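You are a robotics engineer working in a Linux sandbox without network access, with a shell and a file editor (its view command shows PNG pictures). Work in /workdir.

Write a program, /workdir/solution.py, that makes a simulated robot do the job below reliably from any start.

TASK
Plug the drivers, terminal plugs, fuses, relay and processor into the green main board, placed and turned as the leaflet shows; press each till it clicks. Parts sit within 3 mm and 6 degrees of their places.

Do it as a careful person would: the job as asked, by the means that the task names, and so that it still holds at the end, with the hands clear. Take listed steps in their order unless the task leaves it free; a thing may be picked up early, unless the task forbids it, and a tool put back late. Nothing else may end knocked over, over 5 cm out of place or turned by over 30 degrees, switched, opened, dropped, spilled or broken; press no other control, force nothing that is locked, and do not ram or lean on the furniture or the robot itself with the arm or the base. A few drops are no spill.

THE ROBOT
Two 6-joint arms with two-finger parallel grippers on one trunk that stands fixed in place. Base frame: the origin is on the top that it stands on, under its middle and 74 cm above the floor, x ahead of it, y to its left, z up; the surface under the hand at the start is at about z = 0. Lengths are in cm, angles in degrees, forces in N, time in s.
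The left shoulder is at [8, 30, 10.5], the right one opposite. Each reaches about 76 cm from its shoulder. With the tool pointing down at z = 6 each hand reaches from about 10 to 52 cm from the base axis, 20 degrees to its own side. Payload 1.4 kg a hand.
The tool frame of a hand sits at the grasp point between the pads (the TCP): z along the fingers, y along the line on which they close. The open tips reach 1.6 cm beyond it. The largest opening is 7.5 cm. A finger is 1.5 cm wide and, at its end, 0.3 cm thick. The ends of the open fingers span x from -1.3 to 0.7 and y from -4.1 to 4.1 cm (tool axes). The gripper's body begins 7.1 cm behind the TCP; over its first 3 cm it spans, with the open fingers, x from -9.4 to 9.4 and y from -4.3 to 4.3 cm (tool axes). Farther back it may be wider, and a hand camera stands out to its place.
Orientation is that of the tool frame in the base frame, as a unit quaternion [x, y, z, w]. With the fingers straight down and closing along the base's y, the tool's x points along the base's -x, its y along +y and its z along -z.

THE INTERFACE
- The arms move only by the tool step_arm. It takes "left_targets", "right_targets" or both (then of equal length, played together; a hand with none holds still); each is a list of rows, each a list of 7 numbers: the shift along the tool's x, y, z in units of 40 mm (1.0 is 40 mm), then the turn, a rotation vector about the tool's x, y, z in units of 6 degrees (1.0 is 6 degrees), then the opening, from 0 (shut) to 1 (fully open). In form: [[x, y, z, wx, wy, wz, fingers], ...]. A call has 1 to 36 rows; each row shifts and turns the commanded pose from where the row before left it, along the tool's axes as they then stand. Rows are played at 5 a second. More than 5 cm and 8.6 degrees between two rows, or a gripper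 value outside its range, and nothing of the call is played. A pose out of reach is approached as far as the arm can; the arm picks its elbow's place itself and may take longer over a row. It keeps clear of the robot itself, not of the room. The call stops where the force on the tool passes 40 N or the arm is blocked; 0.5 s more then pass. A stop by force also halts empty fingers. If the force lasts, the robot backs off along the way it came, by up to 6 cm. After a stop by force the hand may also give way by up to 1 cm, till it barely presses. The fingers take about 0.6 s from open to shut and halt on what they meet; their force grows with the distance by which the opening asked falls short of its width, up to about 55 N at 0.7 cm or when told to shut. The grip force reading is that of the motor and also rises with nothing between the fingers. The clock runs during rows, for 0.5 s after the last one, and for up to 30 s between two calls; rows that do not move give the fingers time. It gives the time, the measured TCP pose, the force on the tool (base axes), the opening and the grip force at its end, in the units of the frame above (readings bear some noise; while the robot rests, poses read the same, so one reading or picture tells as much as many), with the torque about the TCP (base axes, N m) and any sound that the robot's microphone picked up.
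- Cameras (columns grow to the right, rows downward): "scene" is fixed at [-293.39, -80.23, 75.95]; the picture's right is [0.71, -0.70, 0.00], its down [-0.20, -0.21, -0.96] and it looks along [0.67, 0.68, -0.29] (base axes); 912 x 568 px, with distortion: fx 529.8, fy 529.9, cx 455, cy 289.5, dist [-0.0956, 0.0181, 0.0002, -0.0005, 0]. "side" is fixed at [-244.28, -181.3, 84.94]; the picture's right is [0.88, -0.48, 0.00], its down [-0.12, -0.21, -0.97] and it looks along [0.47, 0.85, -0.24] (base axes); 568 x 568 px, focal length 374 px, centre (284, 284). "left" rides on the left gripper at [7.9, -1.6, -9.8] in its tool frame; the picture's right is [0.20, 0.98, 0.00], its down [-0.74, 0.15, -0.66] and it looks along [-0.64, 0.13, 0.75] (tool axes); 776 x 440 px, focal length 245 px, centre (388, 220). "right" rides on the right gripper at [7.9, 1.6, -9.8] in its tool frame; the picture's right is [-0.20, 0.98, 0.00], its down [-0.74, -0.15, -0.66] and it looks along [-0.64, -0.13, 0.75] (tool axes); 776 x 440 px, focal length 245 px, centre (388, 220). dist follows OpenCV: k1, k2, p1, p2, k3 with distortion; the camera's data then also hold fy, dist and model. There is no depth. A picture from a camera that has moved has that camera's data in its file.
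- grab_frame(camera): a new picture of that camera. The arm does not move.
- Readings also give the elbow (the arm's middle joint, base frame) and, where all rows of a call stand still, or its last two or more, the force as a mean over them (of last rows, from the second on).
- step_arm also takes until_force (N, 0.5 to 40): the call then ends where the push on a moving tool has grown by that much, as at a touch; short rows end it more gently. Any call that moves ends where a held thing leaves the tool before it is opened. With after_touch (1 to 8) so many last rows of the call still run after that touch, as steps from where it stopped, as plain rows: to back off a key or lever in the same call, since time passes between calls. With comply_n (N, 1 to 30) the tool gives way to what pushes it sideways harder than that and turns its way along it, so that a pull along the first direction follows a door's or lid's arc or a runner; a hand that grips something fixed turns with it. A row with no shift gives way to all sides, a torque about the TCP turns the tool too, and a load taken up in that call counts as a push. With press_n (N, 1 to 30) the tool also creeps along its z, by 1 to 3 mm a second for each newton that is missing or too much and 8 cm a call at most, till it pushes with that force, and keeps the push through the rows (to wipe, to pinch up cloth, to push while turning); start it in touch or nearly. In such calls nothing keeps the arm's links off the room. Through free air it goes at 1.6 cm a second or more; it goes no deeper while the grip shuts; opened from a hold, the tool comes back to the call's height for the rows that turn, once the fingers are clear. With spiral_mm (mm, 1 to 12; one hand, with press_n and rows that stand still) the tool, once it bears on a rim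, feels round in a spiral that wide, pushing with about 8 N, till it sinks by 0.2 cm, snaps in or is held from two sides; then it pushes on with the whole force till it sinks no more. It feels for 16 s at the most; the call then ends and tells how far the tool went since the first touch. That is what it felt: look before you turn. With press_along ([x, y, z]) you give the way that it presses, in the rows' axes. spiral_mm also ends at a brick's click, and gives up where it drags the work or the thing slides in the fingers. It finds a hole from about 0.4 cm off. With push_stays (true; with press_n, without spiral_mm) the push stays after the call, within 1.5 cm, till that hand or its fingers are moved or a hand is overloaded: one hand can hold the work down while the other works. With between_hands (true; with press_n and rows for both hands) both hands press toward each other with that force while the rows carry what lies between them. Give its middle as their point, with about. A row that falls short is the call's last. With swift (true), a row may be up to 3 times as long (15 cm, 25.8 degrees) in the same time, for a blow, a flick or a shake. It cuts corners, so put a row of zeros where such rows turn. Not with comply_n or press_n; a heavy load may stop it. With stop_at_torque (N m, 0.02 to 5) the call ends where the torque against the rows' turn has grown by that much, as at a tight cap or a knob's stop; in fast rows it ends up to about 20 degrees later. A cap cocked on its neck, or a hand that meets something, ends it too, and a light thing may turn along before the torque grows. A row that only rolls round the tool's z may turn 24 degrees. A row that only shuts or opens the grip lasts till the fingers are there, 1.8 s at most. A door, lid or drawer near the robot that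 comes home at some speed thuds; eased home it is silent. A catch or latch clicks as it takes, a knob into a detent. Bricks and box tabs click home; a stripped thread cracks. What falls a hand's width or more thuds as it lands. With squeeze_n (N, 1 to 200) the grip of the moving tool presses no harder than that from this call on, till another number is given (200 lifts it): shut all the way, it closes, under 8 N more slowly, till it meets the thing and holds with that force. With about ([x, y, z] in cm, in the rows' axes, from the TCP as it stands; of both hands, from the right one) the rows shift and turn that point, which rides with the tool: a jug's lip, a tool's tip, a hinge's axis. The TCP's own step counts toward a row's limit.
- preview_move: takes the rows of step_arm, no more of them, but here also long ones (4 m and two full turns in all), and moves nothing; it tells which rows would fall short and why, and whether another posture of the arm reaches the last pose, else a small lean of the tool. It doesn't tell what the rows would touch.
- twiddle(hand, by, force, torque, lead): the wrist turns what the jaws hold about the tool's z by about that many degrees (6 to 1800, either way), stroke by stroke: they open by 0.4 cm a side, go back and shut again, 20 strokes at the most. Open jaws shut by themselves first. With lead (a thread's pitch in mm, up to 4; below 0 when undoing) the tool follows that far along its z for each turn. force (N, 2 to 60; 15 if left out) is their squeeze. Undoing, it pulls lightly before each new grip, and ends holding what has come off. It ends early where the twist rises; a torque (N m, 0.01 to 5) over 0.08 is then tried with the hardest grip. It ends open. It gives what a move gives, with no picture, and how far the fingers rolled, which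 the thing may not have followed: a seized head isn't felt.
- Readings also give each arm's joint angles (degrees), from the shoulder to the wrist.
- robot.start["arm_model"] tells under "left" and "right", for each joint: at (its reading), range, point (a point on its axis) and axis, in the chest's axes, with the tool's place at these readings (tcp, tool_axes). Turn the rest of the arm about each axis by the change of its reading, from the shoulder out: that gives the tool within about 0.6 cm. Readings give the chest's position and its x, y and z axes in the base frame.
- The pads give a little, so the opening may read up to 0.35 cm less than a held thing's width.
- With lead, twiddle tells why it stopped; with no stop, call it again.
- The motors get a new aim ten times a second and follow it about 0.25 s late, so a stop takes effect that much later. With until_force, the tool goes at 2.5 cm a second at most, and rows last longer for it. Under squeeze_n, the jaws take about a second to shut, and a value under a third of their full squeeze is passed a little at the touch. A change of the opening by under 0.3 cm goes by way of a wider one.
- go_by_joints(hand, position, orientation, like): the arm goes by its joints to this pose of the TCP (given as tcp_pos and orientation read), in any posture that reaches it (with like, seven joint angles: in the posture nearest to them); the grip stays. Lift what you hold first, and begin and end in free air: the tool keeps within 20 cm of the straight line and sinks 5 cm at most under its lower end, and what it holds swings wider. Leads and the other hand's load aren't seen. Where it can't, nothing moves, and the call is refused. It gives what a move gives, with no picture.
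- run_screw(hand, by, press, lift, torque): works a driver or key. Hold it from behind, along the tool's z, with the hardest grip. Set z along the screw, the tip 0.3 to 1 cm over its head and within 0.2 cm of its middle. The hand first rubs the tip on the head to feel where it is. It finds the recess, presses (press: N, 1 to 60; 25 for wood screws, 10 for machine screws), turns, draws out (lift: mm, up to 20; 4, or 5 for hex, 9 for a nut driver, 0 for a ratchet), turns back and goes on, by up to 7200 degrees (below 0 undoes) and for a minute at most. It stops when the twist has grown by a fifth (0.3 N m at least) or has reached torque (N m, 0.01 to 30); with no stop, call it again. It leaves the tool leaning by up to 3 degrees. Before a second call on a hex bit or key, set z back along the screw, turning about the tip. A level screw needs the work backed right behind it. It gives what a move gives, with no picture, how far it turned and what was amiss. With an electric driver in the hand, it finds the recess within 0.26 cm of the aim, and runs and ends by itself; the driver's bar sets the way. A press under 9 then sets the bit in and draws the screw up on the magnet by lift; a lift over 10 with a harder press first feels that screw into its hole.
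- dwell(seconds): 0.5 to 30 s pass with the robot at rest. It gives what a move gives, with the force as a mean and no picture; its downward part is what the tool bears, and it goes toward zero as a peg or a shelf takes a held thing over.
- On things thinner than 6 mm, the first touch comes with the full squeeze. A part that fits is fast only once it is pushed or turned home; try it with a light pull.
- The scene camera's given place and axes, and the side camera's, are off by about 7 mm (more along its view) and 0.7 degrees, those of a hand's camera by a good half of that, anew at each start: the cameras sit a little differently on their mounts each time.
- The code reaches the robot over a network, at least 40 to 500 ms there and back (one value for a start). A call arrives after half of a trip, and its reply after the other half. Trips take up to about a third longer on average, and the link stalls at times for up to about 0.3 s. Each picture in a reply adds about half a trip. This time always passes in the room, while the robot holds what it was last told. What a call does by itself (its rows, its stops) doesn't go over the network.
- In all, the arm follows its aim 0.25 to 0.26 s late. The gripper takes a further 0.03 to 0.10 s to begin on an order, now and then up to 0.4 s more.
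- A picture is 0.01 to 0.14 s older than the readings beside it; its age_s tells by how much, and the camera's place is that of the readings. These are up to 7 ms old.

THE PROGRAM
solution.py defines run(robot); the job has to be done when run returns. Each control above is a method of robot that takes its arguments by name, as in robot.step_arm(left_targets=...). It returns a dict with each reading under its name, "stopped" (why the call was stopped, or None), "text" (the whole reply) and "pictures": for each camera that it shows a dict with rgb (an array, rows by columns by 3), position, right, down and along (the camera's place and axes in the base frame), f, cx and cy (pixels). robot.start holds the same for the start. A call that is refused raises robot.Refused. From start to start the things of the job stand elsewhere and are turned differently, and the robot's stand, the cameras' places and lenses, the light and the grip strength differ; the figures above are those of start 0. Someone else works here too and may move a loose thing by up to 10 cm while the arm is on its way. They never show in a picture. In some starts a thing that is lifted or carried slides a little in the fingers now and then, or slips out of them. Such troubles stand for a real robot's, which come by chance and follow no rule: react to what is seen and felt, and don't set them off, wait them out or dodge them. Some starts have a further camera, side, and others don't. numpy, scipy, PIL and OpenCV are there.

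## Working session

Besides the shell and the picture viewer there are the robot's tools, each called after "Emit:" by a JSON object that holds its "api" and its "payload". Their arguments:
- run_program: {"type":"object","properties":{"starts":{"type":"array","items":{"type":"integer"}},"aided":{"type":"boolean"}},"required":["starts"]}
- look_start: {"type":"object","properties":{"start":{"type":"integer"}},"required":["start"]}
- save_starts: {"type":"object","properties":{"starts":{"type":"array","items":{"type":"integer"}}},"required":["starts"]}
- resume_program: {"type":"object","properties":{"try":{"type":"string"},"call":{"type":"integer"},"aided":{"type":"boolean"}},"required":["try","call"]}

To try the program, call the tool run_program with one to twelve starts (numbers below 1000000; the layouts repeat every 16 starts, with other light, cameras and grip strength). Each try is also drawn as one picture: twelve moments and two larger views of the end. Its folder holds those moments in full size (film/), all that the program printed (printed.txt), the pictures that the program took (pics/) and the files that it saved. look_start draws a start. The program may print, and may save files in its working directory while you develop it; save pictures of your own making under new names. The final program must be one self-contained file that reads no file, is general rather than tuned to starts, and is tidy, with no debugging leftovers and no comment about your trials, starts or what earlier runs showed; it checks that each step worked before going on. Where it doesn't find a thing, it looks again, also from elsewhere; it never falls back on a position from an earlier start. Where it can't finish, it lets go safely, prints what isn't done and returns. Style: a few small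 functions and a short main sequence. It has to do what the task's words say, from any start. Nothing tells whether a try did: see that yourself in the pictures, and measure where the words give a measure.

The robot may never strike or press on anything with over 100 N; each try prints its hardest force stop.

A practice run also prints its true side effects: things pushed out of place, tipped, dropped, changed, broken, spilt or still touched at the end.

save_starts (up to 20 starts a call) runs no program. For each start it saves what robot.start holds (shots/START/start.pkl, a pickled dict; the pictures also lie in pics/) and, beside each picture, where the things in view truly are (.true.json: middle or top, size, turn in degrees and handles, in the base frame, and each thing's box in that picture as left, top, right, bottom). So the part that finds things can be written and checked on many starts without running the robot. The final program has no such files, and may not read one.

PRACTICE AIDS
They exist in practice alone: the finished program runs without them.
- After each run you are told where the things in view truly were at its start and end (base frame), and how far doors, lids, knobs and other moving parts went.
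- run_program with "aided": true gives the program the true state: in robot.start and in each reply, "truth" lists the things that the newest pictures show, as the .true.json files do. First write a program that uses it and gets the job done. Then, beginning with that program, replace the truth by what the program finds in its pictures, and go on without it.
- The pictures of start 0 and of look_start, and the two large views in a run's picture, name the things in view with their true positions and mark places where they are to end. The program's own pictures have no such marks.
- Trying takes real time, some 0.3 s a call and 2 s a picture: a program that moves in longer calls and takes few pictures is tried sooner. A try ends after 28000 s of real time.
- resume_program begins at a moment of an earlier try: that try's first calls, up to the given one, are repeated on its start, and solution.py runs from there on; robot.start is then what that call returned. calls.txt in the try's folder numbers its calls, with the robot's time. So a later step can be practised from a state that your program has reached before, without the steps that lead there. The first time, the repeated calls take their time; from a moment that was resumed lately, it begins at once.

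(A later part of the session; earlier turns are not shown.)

View /workdir/pics/a.png

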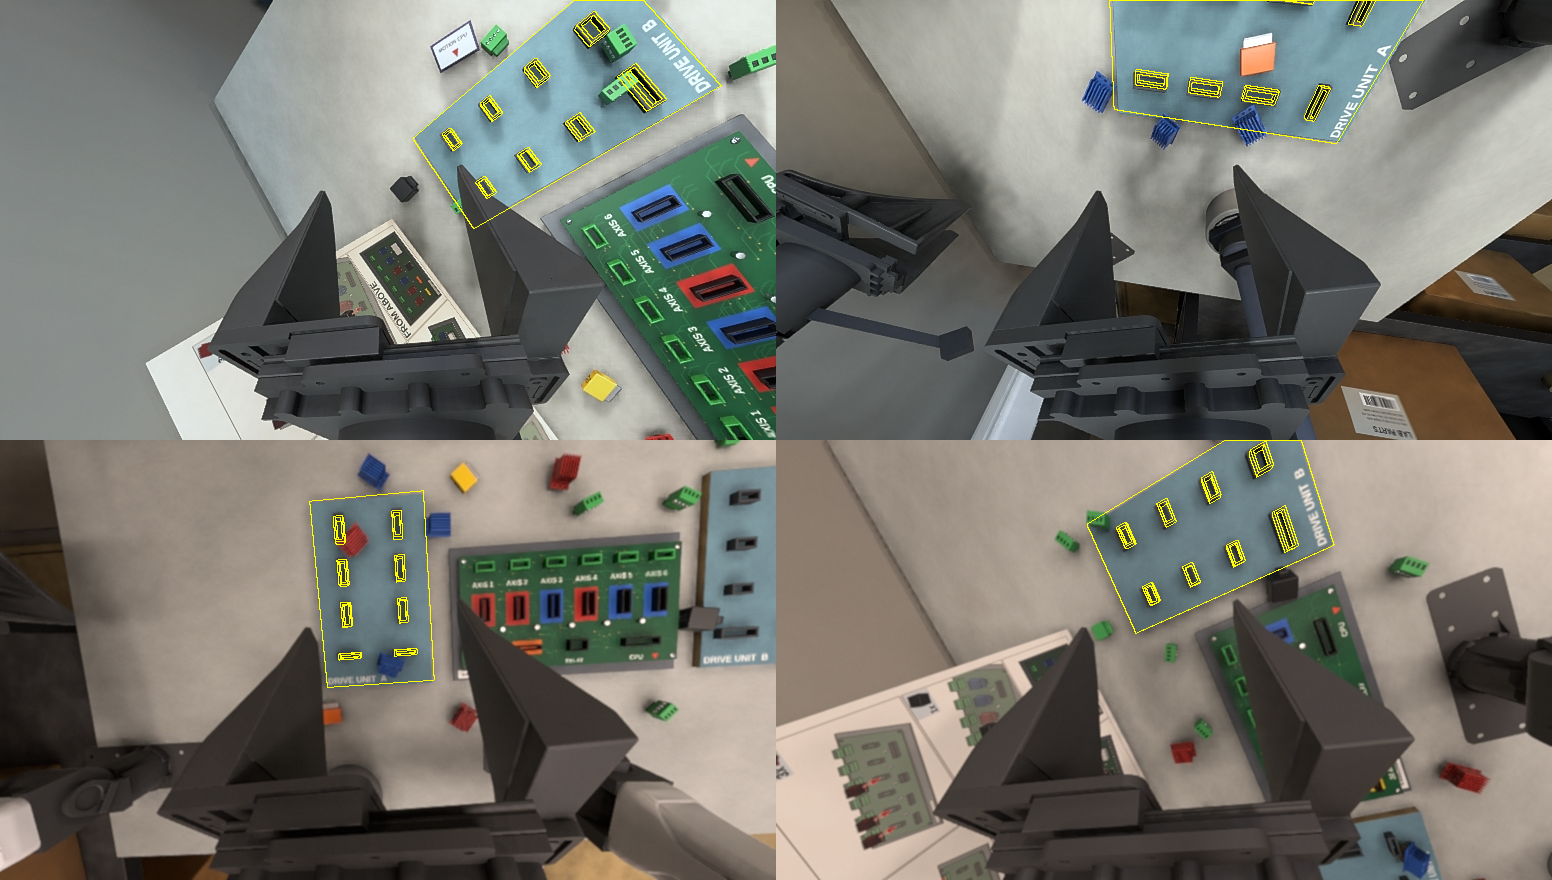

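```bash
cd /workdir && ls -la . src exp runs
```

```text
.:
total 136
drwxr-xr-x 10 agent agent  4096 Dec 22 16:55 .
drwxr-xr-x 22 root  root   4096 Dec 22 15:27 ..
-rw-r--r--  1 agent agent  1012 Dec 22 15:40 ba.py
-rw-r--r--  1 agent agent  1605 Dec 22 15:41 bm.py
-rwxr-xr-x  1 agent agent   417 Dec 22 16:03 build.py
-rw-r--r--  1 agent agent  1902 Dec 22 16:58 cal.py
-rw-r--r--  1 agent agent  1821 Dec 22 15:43 calib.py
-rw-r--r--  1 agent agent   565 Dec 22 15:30 crop.py
drwxr-xr-x  2 agent agent  4096 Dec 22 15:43 d4
drwxr-xr-x  2 agent agent  4096 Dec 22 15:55 d5
drwxr-xr-x  2 agent agent  4096 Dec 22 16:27 exp
-rw-r--r--  1 agent agent  1374 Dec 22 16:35 fake.py
-rw-r--r--  1 agent agent   817 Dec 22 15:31 k0.py
-rw-r--r--  1 agent agent  1951 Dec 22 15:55 km.py
-rw-r--r--  1 agent agent   572 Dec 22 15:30 lay.py
-rw-r--r--  1 agent agent  2084 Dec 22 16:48 lib.py
drwxr-xr-x  2 agent agent  4096 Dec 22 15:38 pics
-rw-r--r--  1 agent agent  3908 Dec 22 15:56 pm.py
drwxr-xr-x 18 agent agent  4096 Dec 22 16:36 runs
drwxr-xr-x 18 agent agent  4096 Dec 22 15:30 shots
-rwxr-xr-x  1 agent agent   844 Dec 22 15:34 show.py
-rw-r--r--  1 agent agent 26786 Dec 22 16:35 solution.py
drwxr-xr-x  2 agent agent  4096 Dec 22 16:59 src
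drwxr-xr-x  3 agent agent  4096 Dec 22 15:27 start0
-rw-r--r--  1 agent agent  1152 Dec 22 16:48 t.py
-rw-r--r--  1 agent agent   937 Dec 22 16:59 t2.py
-rw-r--r--  1 agent agent  1116 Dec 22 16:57 t3.py

exp:
total 36
drwxr-xr-x  2 agent agent 4096 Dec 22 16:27 .
drwxr-xr-x 10 agent agent 4096 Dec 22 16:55 ..
-rw-r--r--  1 agent agent 1156 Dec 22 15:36 base.py
-rw-r--r--  1 agent agent 2617 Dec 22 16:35 collect.py
-rw-r--r--  1 agent agent 1215 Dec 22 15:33 p1.py
-rw-r--r--  1 agent agent 1129 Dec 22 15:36 p2.py
-rw-r--r--  1 agent agent 1894 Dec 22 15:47 p3.py
-rw-r--r--  1 agent agent 1564 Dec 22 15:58 p4.py
-rw-r--r--  1 agent agent  940 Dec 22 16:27 p5.py

runs:
total 72
drwxr-xr-x 18 agent agent 4096 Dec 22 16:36 .
drwxr-xr-x 10 agent agent 4096 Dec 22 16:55 ..
drwxr-xr-x  3 agent agent 4096 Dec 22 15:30 002_start1
drwxr-xr-x  4 agent agent 4096 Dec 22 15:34 003_start0
drwxr-xr-x  4 agent agent 4096 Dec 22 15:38 004_start0
drwxr-xr-x  4 agent agent 4096 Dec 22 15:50 005_start15
drwxr-xr-x  4 agent agent 4096 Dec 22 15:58 006_start0
drwxr-xr-x  4 agent agent 4096 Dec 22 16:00 007_start0
drwxr-xr-x  4 agent agent 4096 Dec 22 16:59 008_start1
drwxr-xr-x  4 agent agent 4096 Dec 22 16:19 008_start4
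drwxr-xr-x  4 agent agent 4096 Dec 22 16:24 008_start6
drwxr-xr-x  4 agent agent 4096 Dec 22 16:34 009_start0
drwxr-xr-x  4 agent agent 4096 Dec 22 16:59 010_start0
drwxr-xr-x  4 agent agent 4096 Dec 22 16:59 010_start12
drwxr-xr-x  4 agent agent 4096 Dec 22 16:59 010_start13
drwxr-xr-x  4 agent agent 4096 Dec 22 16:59 010_start4
drwxr-xr-x  4 agent agent 4096 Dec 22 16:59 010_start6
drwxr-xr-x  4 agent agent 4096 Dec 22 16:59 010_start7

src:
total 72
drwxr-xr-x  2 agent agent  4096 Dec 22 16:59 .
drwxr-xr-x 10 agent agent  4096 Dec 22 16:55 ..
-rw-r--r--  1 agent agent  1626 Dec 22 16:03 dev.py
-rw-r--r--  1 agent agent  2663 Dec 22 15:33 kin0.py
-rw-r--r--  1 agent agent  2519 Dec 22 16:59 s1_geom.py
-rw-r--r--  1 agent agent  4962 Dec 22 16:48 s2_models.py
-rw-r--r--  1 agent agent  9071 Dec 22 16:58 s3_arm.py
-rw-r--r--  1 agent agent 14241 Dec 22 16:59 s4_vision.py
-rw-r--r--  1 agent agent  4431 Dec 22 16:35 s6_plan.py
-rw-r--r--  1 agent agent  5694 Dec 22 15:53 vis0.py
```

```bash
cd /workdir && cat src/s1_geom.py src/s2_models.py src/s3_arm.py
```

```text
"""Plugs the sixteen parts of the axis drive unit into its main board.

The hand cameras find every thing by comparing pictures with box models. The main board also serves to
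calibrate the arm. Each part is gripped, laid down anew if it lies badly, lined up over its socket by sight,
pressed home and checked. Lengths are in cm, angles in degrees, poses are 4 x 4 matrices in the base frame.
"""
from dataclasses import dataclass, field
from functools import cache
from itertools import product

import cv2
import numpy as np
from scipy.ndimage import maximum_filter1d
from scipy.optimize import least_squares
from scipy.spatial import ConvexHull
from scipy.spatial.transform import Rotation


class Setback(Exception):
    """A step did not work out; the part has to be looked at afresh."""


# ---------------------------------------------------------------- poses

def shift(x=0., y=0., z=0.):
    offset = np.stack(np.broadcast_arrays(x, y, z), -1)
    pose = np.tile(np.eye(4), offset.shape[:-1] + (1, 1))
    pose[..., :3, 3] = offset
    return pose


def spin(axis, angle):
    i, j = {'x': (1, 2), 'y': (2, 0), 'z': (0, 1)}[axis]
    cos, sin = np.cos(np.radians(angle)), np.sin(np.radians(angle))
    pose = shift(0 * cos)
    pose[..., i, i], pose[..., i, j], pose[..., j, i], pose[..., j, j] = cos, -sin, sin, cos
    return pose


def from_vector(vector):
    """The pose of a shift and a rotation vector."""
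    pose = shift(*vector[:3])
    pose[:3, :3] = Rotation.from_rotvec(vector[3:], degrees=True).as_matrix()
    return pose


def inverse(pose):
    return np.linalg.inv(pose)


def carry(pose, points):
    return np.asarray(points) @ np.swapaxes(pose[..., :3, :3], -1, -2) + pose[..., None, :3, 3]


def gap(a, b):
    """Shift and rotation vector, along the outer axes, that lead from pose a to pose b."""
    return np.r_[b[:3, 3] - a[:3, 3], Rotation.from_matrix(b[:3, :3] @ a[:3, :3].T).as_rotvec(degrees=True)]


def nudge(pose, vector):
    """The opposite of gap."""
    return shift(*pose[:3, 3]) @ from_vector(vector) @ shift(*-pose[:3, 3]) @ pose


def angle_between(a, b):
    return np.degrees(np.arccos(np.clip(((a[..., :3, :3] * b[..., :3, :3]).sum((-1, -2)) - 1) / 2, -1, 1)))


def distance(a, b):
    return np.linalg.norm(a[..., :3, 3] - b[..., :3, 3], axis=-1)


def heading(vector):
    return np.degrees(np.arctan2(vector[..., 1], vector[..., 0]))


def combinations(*ranges):
    return [grid.ravel() for grid in np.meshgrid(*ranges, indexing='ij')]


DOWN = spin('y', 180)


# ---------------------------------------------------------------- the things, as sets of boxes

# The ranges of hue, saturation and brightness in which each paint shows, with the table's grey as white.
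PAINTS = dict(red=(-12, 10, .42, 1, .2, 2), orange=(15, 32, .5, 1, .45, 2), yellow=(39, 58, .55, 1, .45, 2),
              green=(100, 138, .35, 1, .15, 2), blue=(212, 236, .42, 1, .2, 2), purple=(245, 300, .2, .7, .15, 1),
              black=(-180, 540, 0, .4, 0, .35), slate=(-180, 540, 0, .4, 0, .55), plate=(-180, 540, 0, .2, .1, .8),
              metal=(-180, 540, 0, .2, .3, 2), white=(-180, 540, 0, .2, .45, 2), gold=(25, 55, .35, .9, .1, 1.2),
              wood=(25, 55, .3, .8, .15, .9), pcb=(120, 160, .25, .8, .15, .75), teal=(180, 212, .18, .55, .35, 1.3),
              table=(-180, 540, 0, .2, .35, 2))
PAINT = {name: number for number, name in enumerate(PAINTS)}


def box(paint, x, y, width, depth, bottom, top):
    return [[x - width / 2, y - depth / 2, bottom, x + width / 2, y + depth / 2, top, PAINT[paint]]]


def rim(paint, x, y, width, depth, bottom, top, wall=.23):
    return sum((box(paint, x + side * (width - wall) / 2, y, wall, depth, bottom, top)
                + box(paint, x, y + side * (depth - wall) / 2, width, wall, bottom, top) for side in (-1, 1)), [])


def corners(boxes):
    return np.where(list(product((0, 1), repeat=3)), boxes[:, None, 3:6], boxes[:, None, :3])


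# A part's origin is the end of its tongue. Its first box is the body, by which it is gripped.
def plug():
    boxes = box('green', 0, 0, 2.2, 1.35, .85, 2.6) + box('green', 0, 0, 1.8, .6, 0, .85)
    for x in np.linspace(-.774, .774, 4):
        boxes += box('black', x, .16, .29, .47, 2.6, 2.61) + box('metal', x, -.675, .3, .1, 1.78, 2.08)
    return boxes


def driver(paint):
    boxes = box(paint, 0, 0, 2.17, 2.52, .95, 1.2) + box('gold', 0, 0, .6, 2.6, 0, .8)
    boxes += box(paint, 0, 0, 2.35, 3.6, .8, .95)
    for x in np.linspace(-1.008, 1.008, 7):
        boxes += box(paint, x, 0, .15, 2.52, 1.2, 2.45)
    for x, y in product((-.7, 0, .7), (-1.51, 1.51)):
        boxes += box('black', x, y, .3, .18, .95, 1)
    return boxes


def fuse(paint):
    return box(paint, 0, 0, 2.9, .85, .85, 2.9) + box('metal', 0, 0, 2.4, .2, 0, .85)


def relay():
    return (box('black', 0, 0, 2.8, 2.8, .8, 3.25) + box('black', 0, 0, 1.8, 1, 0, .8)
            + box('white', 0, .28, 1.65, .4, 3.25, 3.26) + box('white', 0, -.29, 2.2, .4, 3.25, 3.26))


def processor():
    boxes = box('metal', 0, 0, 4.4, 2.8, 1.3, 2.05) + box('gold', 0, 0, 3.8, .6, 0, .8)
    boxes += box('purple', 0, 0, 5.2, 3.4, .8, 1.3)
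    for row in range(4):
        boxes += box('red', 0, -.3 - .2 * row, .7 - .2 * row, .2, 2.05, 2.06)
    return boxes


# What goes where on the main board, in the order of the leaflet. Every part is turned like the board.
SOCKETS = [*(('plug', x, 5.8) for x in np.linspace(-11, 11, 6)),
           *(('red driver', x, .4) for x in (-11, -6.6, 2.2)), *(('blue driver', x, .4) for x in (-2.2, 6.6, 11)),
           ('yellow fuse', -10.8, -4.8), ('orange fuse', -5.4, -4.8), ('relay', .8, -4.8), ('processor', 8.8, -4.8)]
SEAT = 1.9


def main_board():
    boxes = box('plate', 0, 0, 30, 18, 0, .6) + box('pcb', 0, 0, 28, 15, 1.64, 1.8)
    sizes = dict(plug=(2.38, 1.18), driver=(1.12, 3.12), fuse=(2.9, .7), relay=(2.3, 1.5), processor=(4.32, 1.1))
    patches = dict(driver=(2.94, 4.24), fuse=(3.84, 1.85))
    for kind, x, y in SOCKETS:
        paint, _, family = kind.rpartition(' ')
        boxes += rim('green' if kind == 'plug' else 'black', x, y, *sizes[family], 1.8, 2.68)
        if paint:
            boxes += box(paint, x, y, *patches[family], 1.8, 1.81)
    return boxes


def tray(holders):
    boxes = box('wood', 0, 0, 15, 25, 0, .99) + box('teal', 0, 0, 15, 25, .99, 1)
    for (y, x), size in zip(product((8.3, 2.8, -2.7, -8.3), (-3.8, 3.8)), holders):
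        boxes += rim('slate', x, y, *size, 1, 1.9)
    return boxes


def leaflet():
    return sum((box('slate', 0, y, 42, .5, 0, min(2 * y + 19.5, 27)) for y in np.arange(-9.5, 12, .5)),
               box('slate', 0, 24, 200, 24, 0, 60))


MODELS = {name: np.array(boxes) for name, boxes in {
    'plug': plug(), 'red driver': driver('red'), 'blue driver': driver('blue'), 'yellow fuse': fuse('yellow'),
    'orange fuse': fuse('orange'), 'relay': relay(), 'processor': processor(), 'main board': main_board(),
    'tray A': tray([(1.2, 3.2)] * 6 + [(3, .8)] * 2), 'tray B': tray([(2.5, 1.3)] * 6 + [(4.4, 1.2), (2.4, 1.6)]),
    'leaflet': leaflet(),
    'trunk': box('slate', 0, 0, 8, 8, 0, 16) + box('slate', 0, 0, 11, 11, 0, 1) + box('slate', 5, 30, 11, 22, 0, 1) + box('slate', 5, -30, 11, 22, 0, 1),
}.items()}


@dataclass
class Thing:
    kind: str
    pose: np.ndarray

    @property
    def boxes(self):
        return MODELS[self.kind]

    @property
    def middle(self):
        return carry(self.pose, [(0, 0, self.boxes[:, 5].max() / 2)])[0]


# ---------------------------------------------------------------- the arm

JOINT_LOW = np.array([-140, -80, 22, -86, 5, -116])
JOINT_HIGH = np.array([140, 112, 165, 86, 175, 116])
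UPPER_ARM, FOREARM, WRIST = 26.4, np.array([24.5, 6.]), 7.4
FLANGE = DOWN @ shift(4.4, 0, 16.62)
FULL_OPENING = 7.5
# Cross sections of a finger from its tip back: z, least x, greatest x, thickness.
FINGER = np.array([(1.6, -.55, .55, .25), (.5, -1.4, .6, .55), (-.7, -2.3, .65, .9), (-2, -3.4, .7, 1.4),
                   (-3.3, -4.6, .8, 1.9), (-5.1, -6.8, .85, 2.45), (-6.9, -9.5, .9, 2.45)])
# What the readings miss: joint offsets, joint sag per cm of lever, the camera's mount, the arm's foot.
USUAL_ERRORS = np.r_[[0] * 6, 0, .01, .003, .04, .05, 0, [0] * 6, 0, 0, -.1, 0, -1, 0]
ERROR_SPREAD = np.r_[.1, .7, .7, 2.5, 2.5, 2.5, 0, .007, .01, .02, .02, .02, [.4] * 3, [.35] * 3, 0, 0, .2, .4, .5, 0]


def finger_points(width):
    """Corners of both fingers in the tool frame, by finger and cross section."""
    return np.array([[[(x, side * (width / 2 + y), z) for x in (x0, x1) for y in (0, thick)]
                      for z, x0, x1, thick in FINGER] for side in (-1, 1)])


class Arm:
    """One arm: its kinematics as read and as calibrated, and its moves."""

    def __init__(self, robot, name):
        self.robot, self.name, self.reply = robot, name, robot.start
        self.side = 1 if name == 'left' else -1
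        self.foot = np.array([6., 30. * self.side, 10.5])
        self.aim, self.adrift, self.opening = self.reading(), True, FULL_OPENING
        self.given_mount = inverse(self.aim) @ camera_pose(robot.start['pictures'][name])
        self.errors = USUAL_ERRORS

    def reading(self):
        pose = shift(*self.reply[self.name + '_tcp_pos'])
        pose[:3, :3] = Rotation.from_quat(self.reply[self.name + '_orientation']).as_matrix()
        return pose

    def width(self):
        return self.reply[self.name + '_grip_width']

    def joints(self):
        return self.solve(self.reading())

    def mount(self):
        return self.given_mount @ from_vector(self.errors[12:18])

    def links(self, q):
        """The frames of the six links as read; the last is the tool."""
        a, b, c, d, e, f = np.moveaxis(q, -1, 0)
        frames = [shift(*self.foot) @ spin('z', -self.side * a)]
        for step in (shift(2) @ spin('y', b), shift(z=UPPER_ARM) @ spin('y', c - 90),
                     shift(FOREARM[0], 0, FOREARM[1]) @ spin('y', d - 90),
                     shift(z=-WRIST) @ spin('x', self.side * (e - 90)), spin('z', self.side * f) @ FLANGE):
            frames.append(frames[-1] @ step)
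        return frames

    def solve(self, pose):
        """The joint angles at which the tool reads this pose; beyond reach the elbow comes out straight."""
        wrist = shift(*-self.foot) @ pose @ inverse(FLANGE)
        turn = heading(wrist[..., :3, 3])
        m = spin('z', -turn) @ wrist
        pitch, lean = np.arctan2(m[..., 0, 2], m[..., 2, 2]), np.arcsin(np.clip(-m[..., 1, 2], -1, 1))
        x, z = m[..., 0, 3] - 2 + WRIST * np.sin(pitch), m[..., 2, 3] + WRIST * np.cos(pitch)
        fore = np.hypot(*FOREARM)
        bend = np.arccos(np.clip((x * x + z * z - UPPER_ARM ** 2 - fore ** 2) / (2 * UPPER_ARM * fore), -1, 1))
        shoulder = np.degrees(np.arctan2(x, z) - np.arctan2(fore * np.sin(bend), UPPER_ARM + fore * np.cos(bend)))
        elbow = np.degrees(bend) + heading(FOREARM)
        return np.stack([-self.side * turn, shoulder, elbow, np.degrees(pitch) - shoulder - elbow + 180,
                         90 + self.side * np.degrees(lean), self.side * heading(m[..., 1, 1::-1])], -1)

    def deflection(self, q):
        """By how much the joints truly stand off their readings."""
        frames = self.links(q)
        hand = carry(frames[5], [(-4.4, 0, -9)])[..., 0, :]
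        levers = [np.cross(hand - frame[..., :3, 3], frame[..., :3, axis])[..., 2]
                  for frame, axis in zip(frames, (2, 1, 1, 1, 0, 2))]
        return self.errors[:6] + self.errors[6:12] * np.stack(levers, -1) * [0, 1, 1, 1, self.side, self.side]

    def tool(self, q=None):
        """Where the tool truly is at these joint readings, or now."""
        q = self.joints() if q is None else q
        return self.stance() @ self.links(q + self.deflection(q))[5]

    def stance(self):
        return shift(*self.foot) @ from_vector(self.errors[18:]) @ shift(*-self.foot)

    def posture(self, pose):
        """The joint readings at which the tool truly has this pose."""
        q = self.solve(inverse(self.stance()) @ pose)
        return q - self.deflection(q)

    def leeway(self, pose):
        """Degrees left to the nearest joint stop at this pose; below 0 it is out of reach."""
        q = self.posture(pose)
        return np.minimum(q - JOINT_LOW, JOINT_HIGH - q).min(-1)

    def outline(self, q, width):
        """Points on the fingertips, and points on the rest of the hand and on the wrist."""
        fingers = finger_points(width)
        fingers = np.concatenate([fingers, (fingers[:, :, :2] + fingers[:, :, 2:]) / 2], 2)
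        camera = carry(self.mount(), list(product((-1.5, 1.5), (-1.5, 1.5), (-2.2, 0))))
        housing = [*product((-9.6, -4.4, 1), (-4.5, 0, 4.5), (-6.3, -9.2)),
                   *product((-7, -1.8), (-2.6, 2.6), (-13, -17, -21))]
        tool, wrist = self.tool(q), self.links(q)[3]
        hand = carry(tool, np.vstack([fingers[:, 3:].reshape(-1, 3), camera, housing]))
        motor = carry(wrist, list(product((-3, 4, 10), (-3, 3), (-10, 0))))
        return carry(tool, fingers[:, :3].reshape(-1, 3)), np.concatenate([hand, motor], -2)

    def elbow_room(self, q):
        """By how much the hand could come nearer to the arm's own foot and upper arm."""
        points = np.concatenate(self.outline(q, FULL_OPENING), -2)
        by_arm, by_foot = carry(inverse(self.links(q)[1]), points), points - self.foot
        return np.minimum(np.linalg.norm(by_arm - np.clip(by_arm * [0, 0, 1], 0, UPPER_ARM), axis=-1) - 7,
                          np.linalg.norm(by_foot - np.minimum(by_foot * [0, 0, 1], 0), axis=-1) - 8.5).min(-1)

    def play(self, poses, **options):
        """Commands a row for each pose (as read)."""
        for first in range(0, len(poses), 36):
            rows = []
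            for pose in poses[first:first + 36]:
                step = gap(np.eye(4), inverse(self.aim) @ pose) / [4, 4, 4, 6, 6, 6]
                rows.append([*step.tolist(), float(self.opening / FULL_OPENING)])
                self.aim = pose
            self.reply = self.robot.step_arm(**{self.name + '_targets': rows}, **options)
            if self.reply['stopped'] or 'out of reach' in self.reply['text']:
                self.aim, self.adrift = self.reading(), True
                raise Setback(self.reply['stopped'] or 'the arm fell short')

    def anchor(self):
        """After a call that was cut short, makes the commanded pose known again."""
        if self.adrift:
            self.reply = self.robot.go_by_joints(hand=self.name, position=self.aim[:3, 3].tolist(),
                                                 orientation=Rotation.from_matrix(self.aim[:3, :3]).as_quat().tolist())
            self.adrift = False

    def spaced(self, postures, stride):
        """Poses (as read) along straight joint moves through the postures, a row apart."""
        line = np.vstack([np.linspace(a, b, 30) for a, b in zip(postures, postures[1:])])
        poses = self.links(line)[5]
        rows = np.maximum(distance(poses[1:], poses[:-1]) / stride, angle_between(poses[1:], poses[:-1]) / 8)
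        rows = np.r_[0, np.cumsum(np.maximum(rows, np.abs(np.diff(line, axis=0)).max(1) / 14))]
        marks = np.linspace(0, rows[-1], int(rows[-1]) + 2)[1:]
        return list(self.links(np.stack([np.interp(marks, rows, joint) for joint in line.T], 1))[5])

    def follow(self, *legs, stride=4.):
        """Moves through runs of postures, without cutting the corners between the runs."""
        starts = [self.solve(self.aim)] + [leg[-1] for leg in legs]
        self.play([pose for start, leg in zip(starts, legs) for pose in self.spaced([start, *leg], stride)])

    def slide(self, pose, stride=1.5):
        """A short straight move to a true pose."""
        start = self.tool(self.solve(self.aim))
        self.follow([self.posture(nudge(start, gap(start, pose) * share)) for share in (.3, .7, 1)], stride=stride)

    def settle(self, pose, within):
        """Brings the tool exactly to a true pose nearby; a fading quiver frees the joints from their friction."""
        target = pose
        for _ in range(3):
            quiver = np.outer([0, .5, -.45, .4, -.35, .25, 0], [1, 1, -1, 1, 1, 1])
            self.play(self.links(self.posture(target) + quiver)[5])
            if distance(self.tool(), pose) < within:
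                return
            target = nudge(target, .8 * np.clip(gap(self.tool(), pose), -.8, .8))

    def grip(self, opening, **options):
        self.opening = min(opening, FULL_OPENING)
        self.play([self.aim], **options)
```

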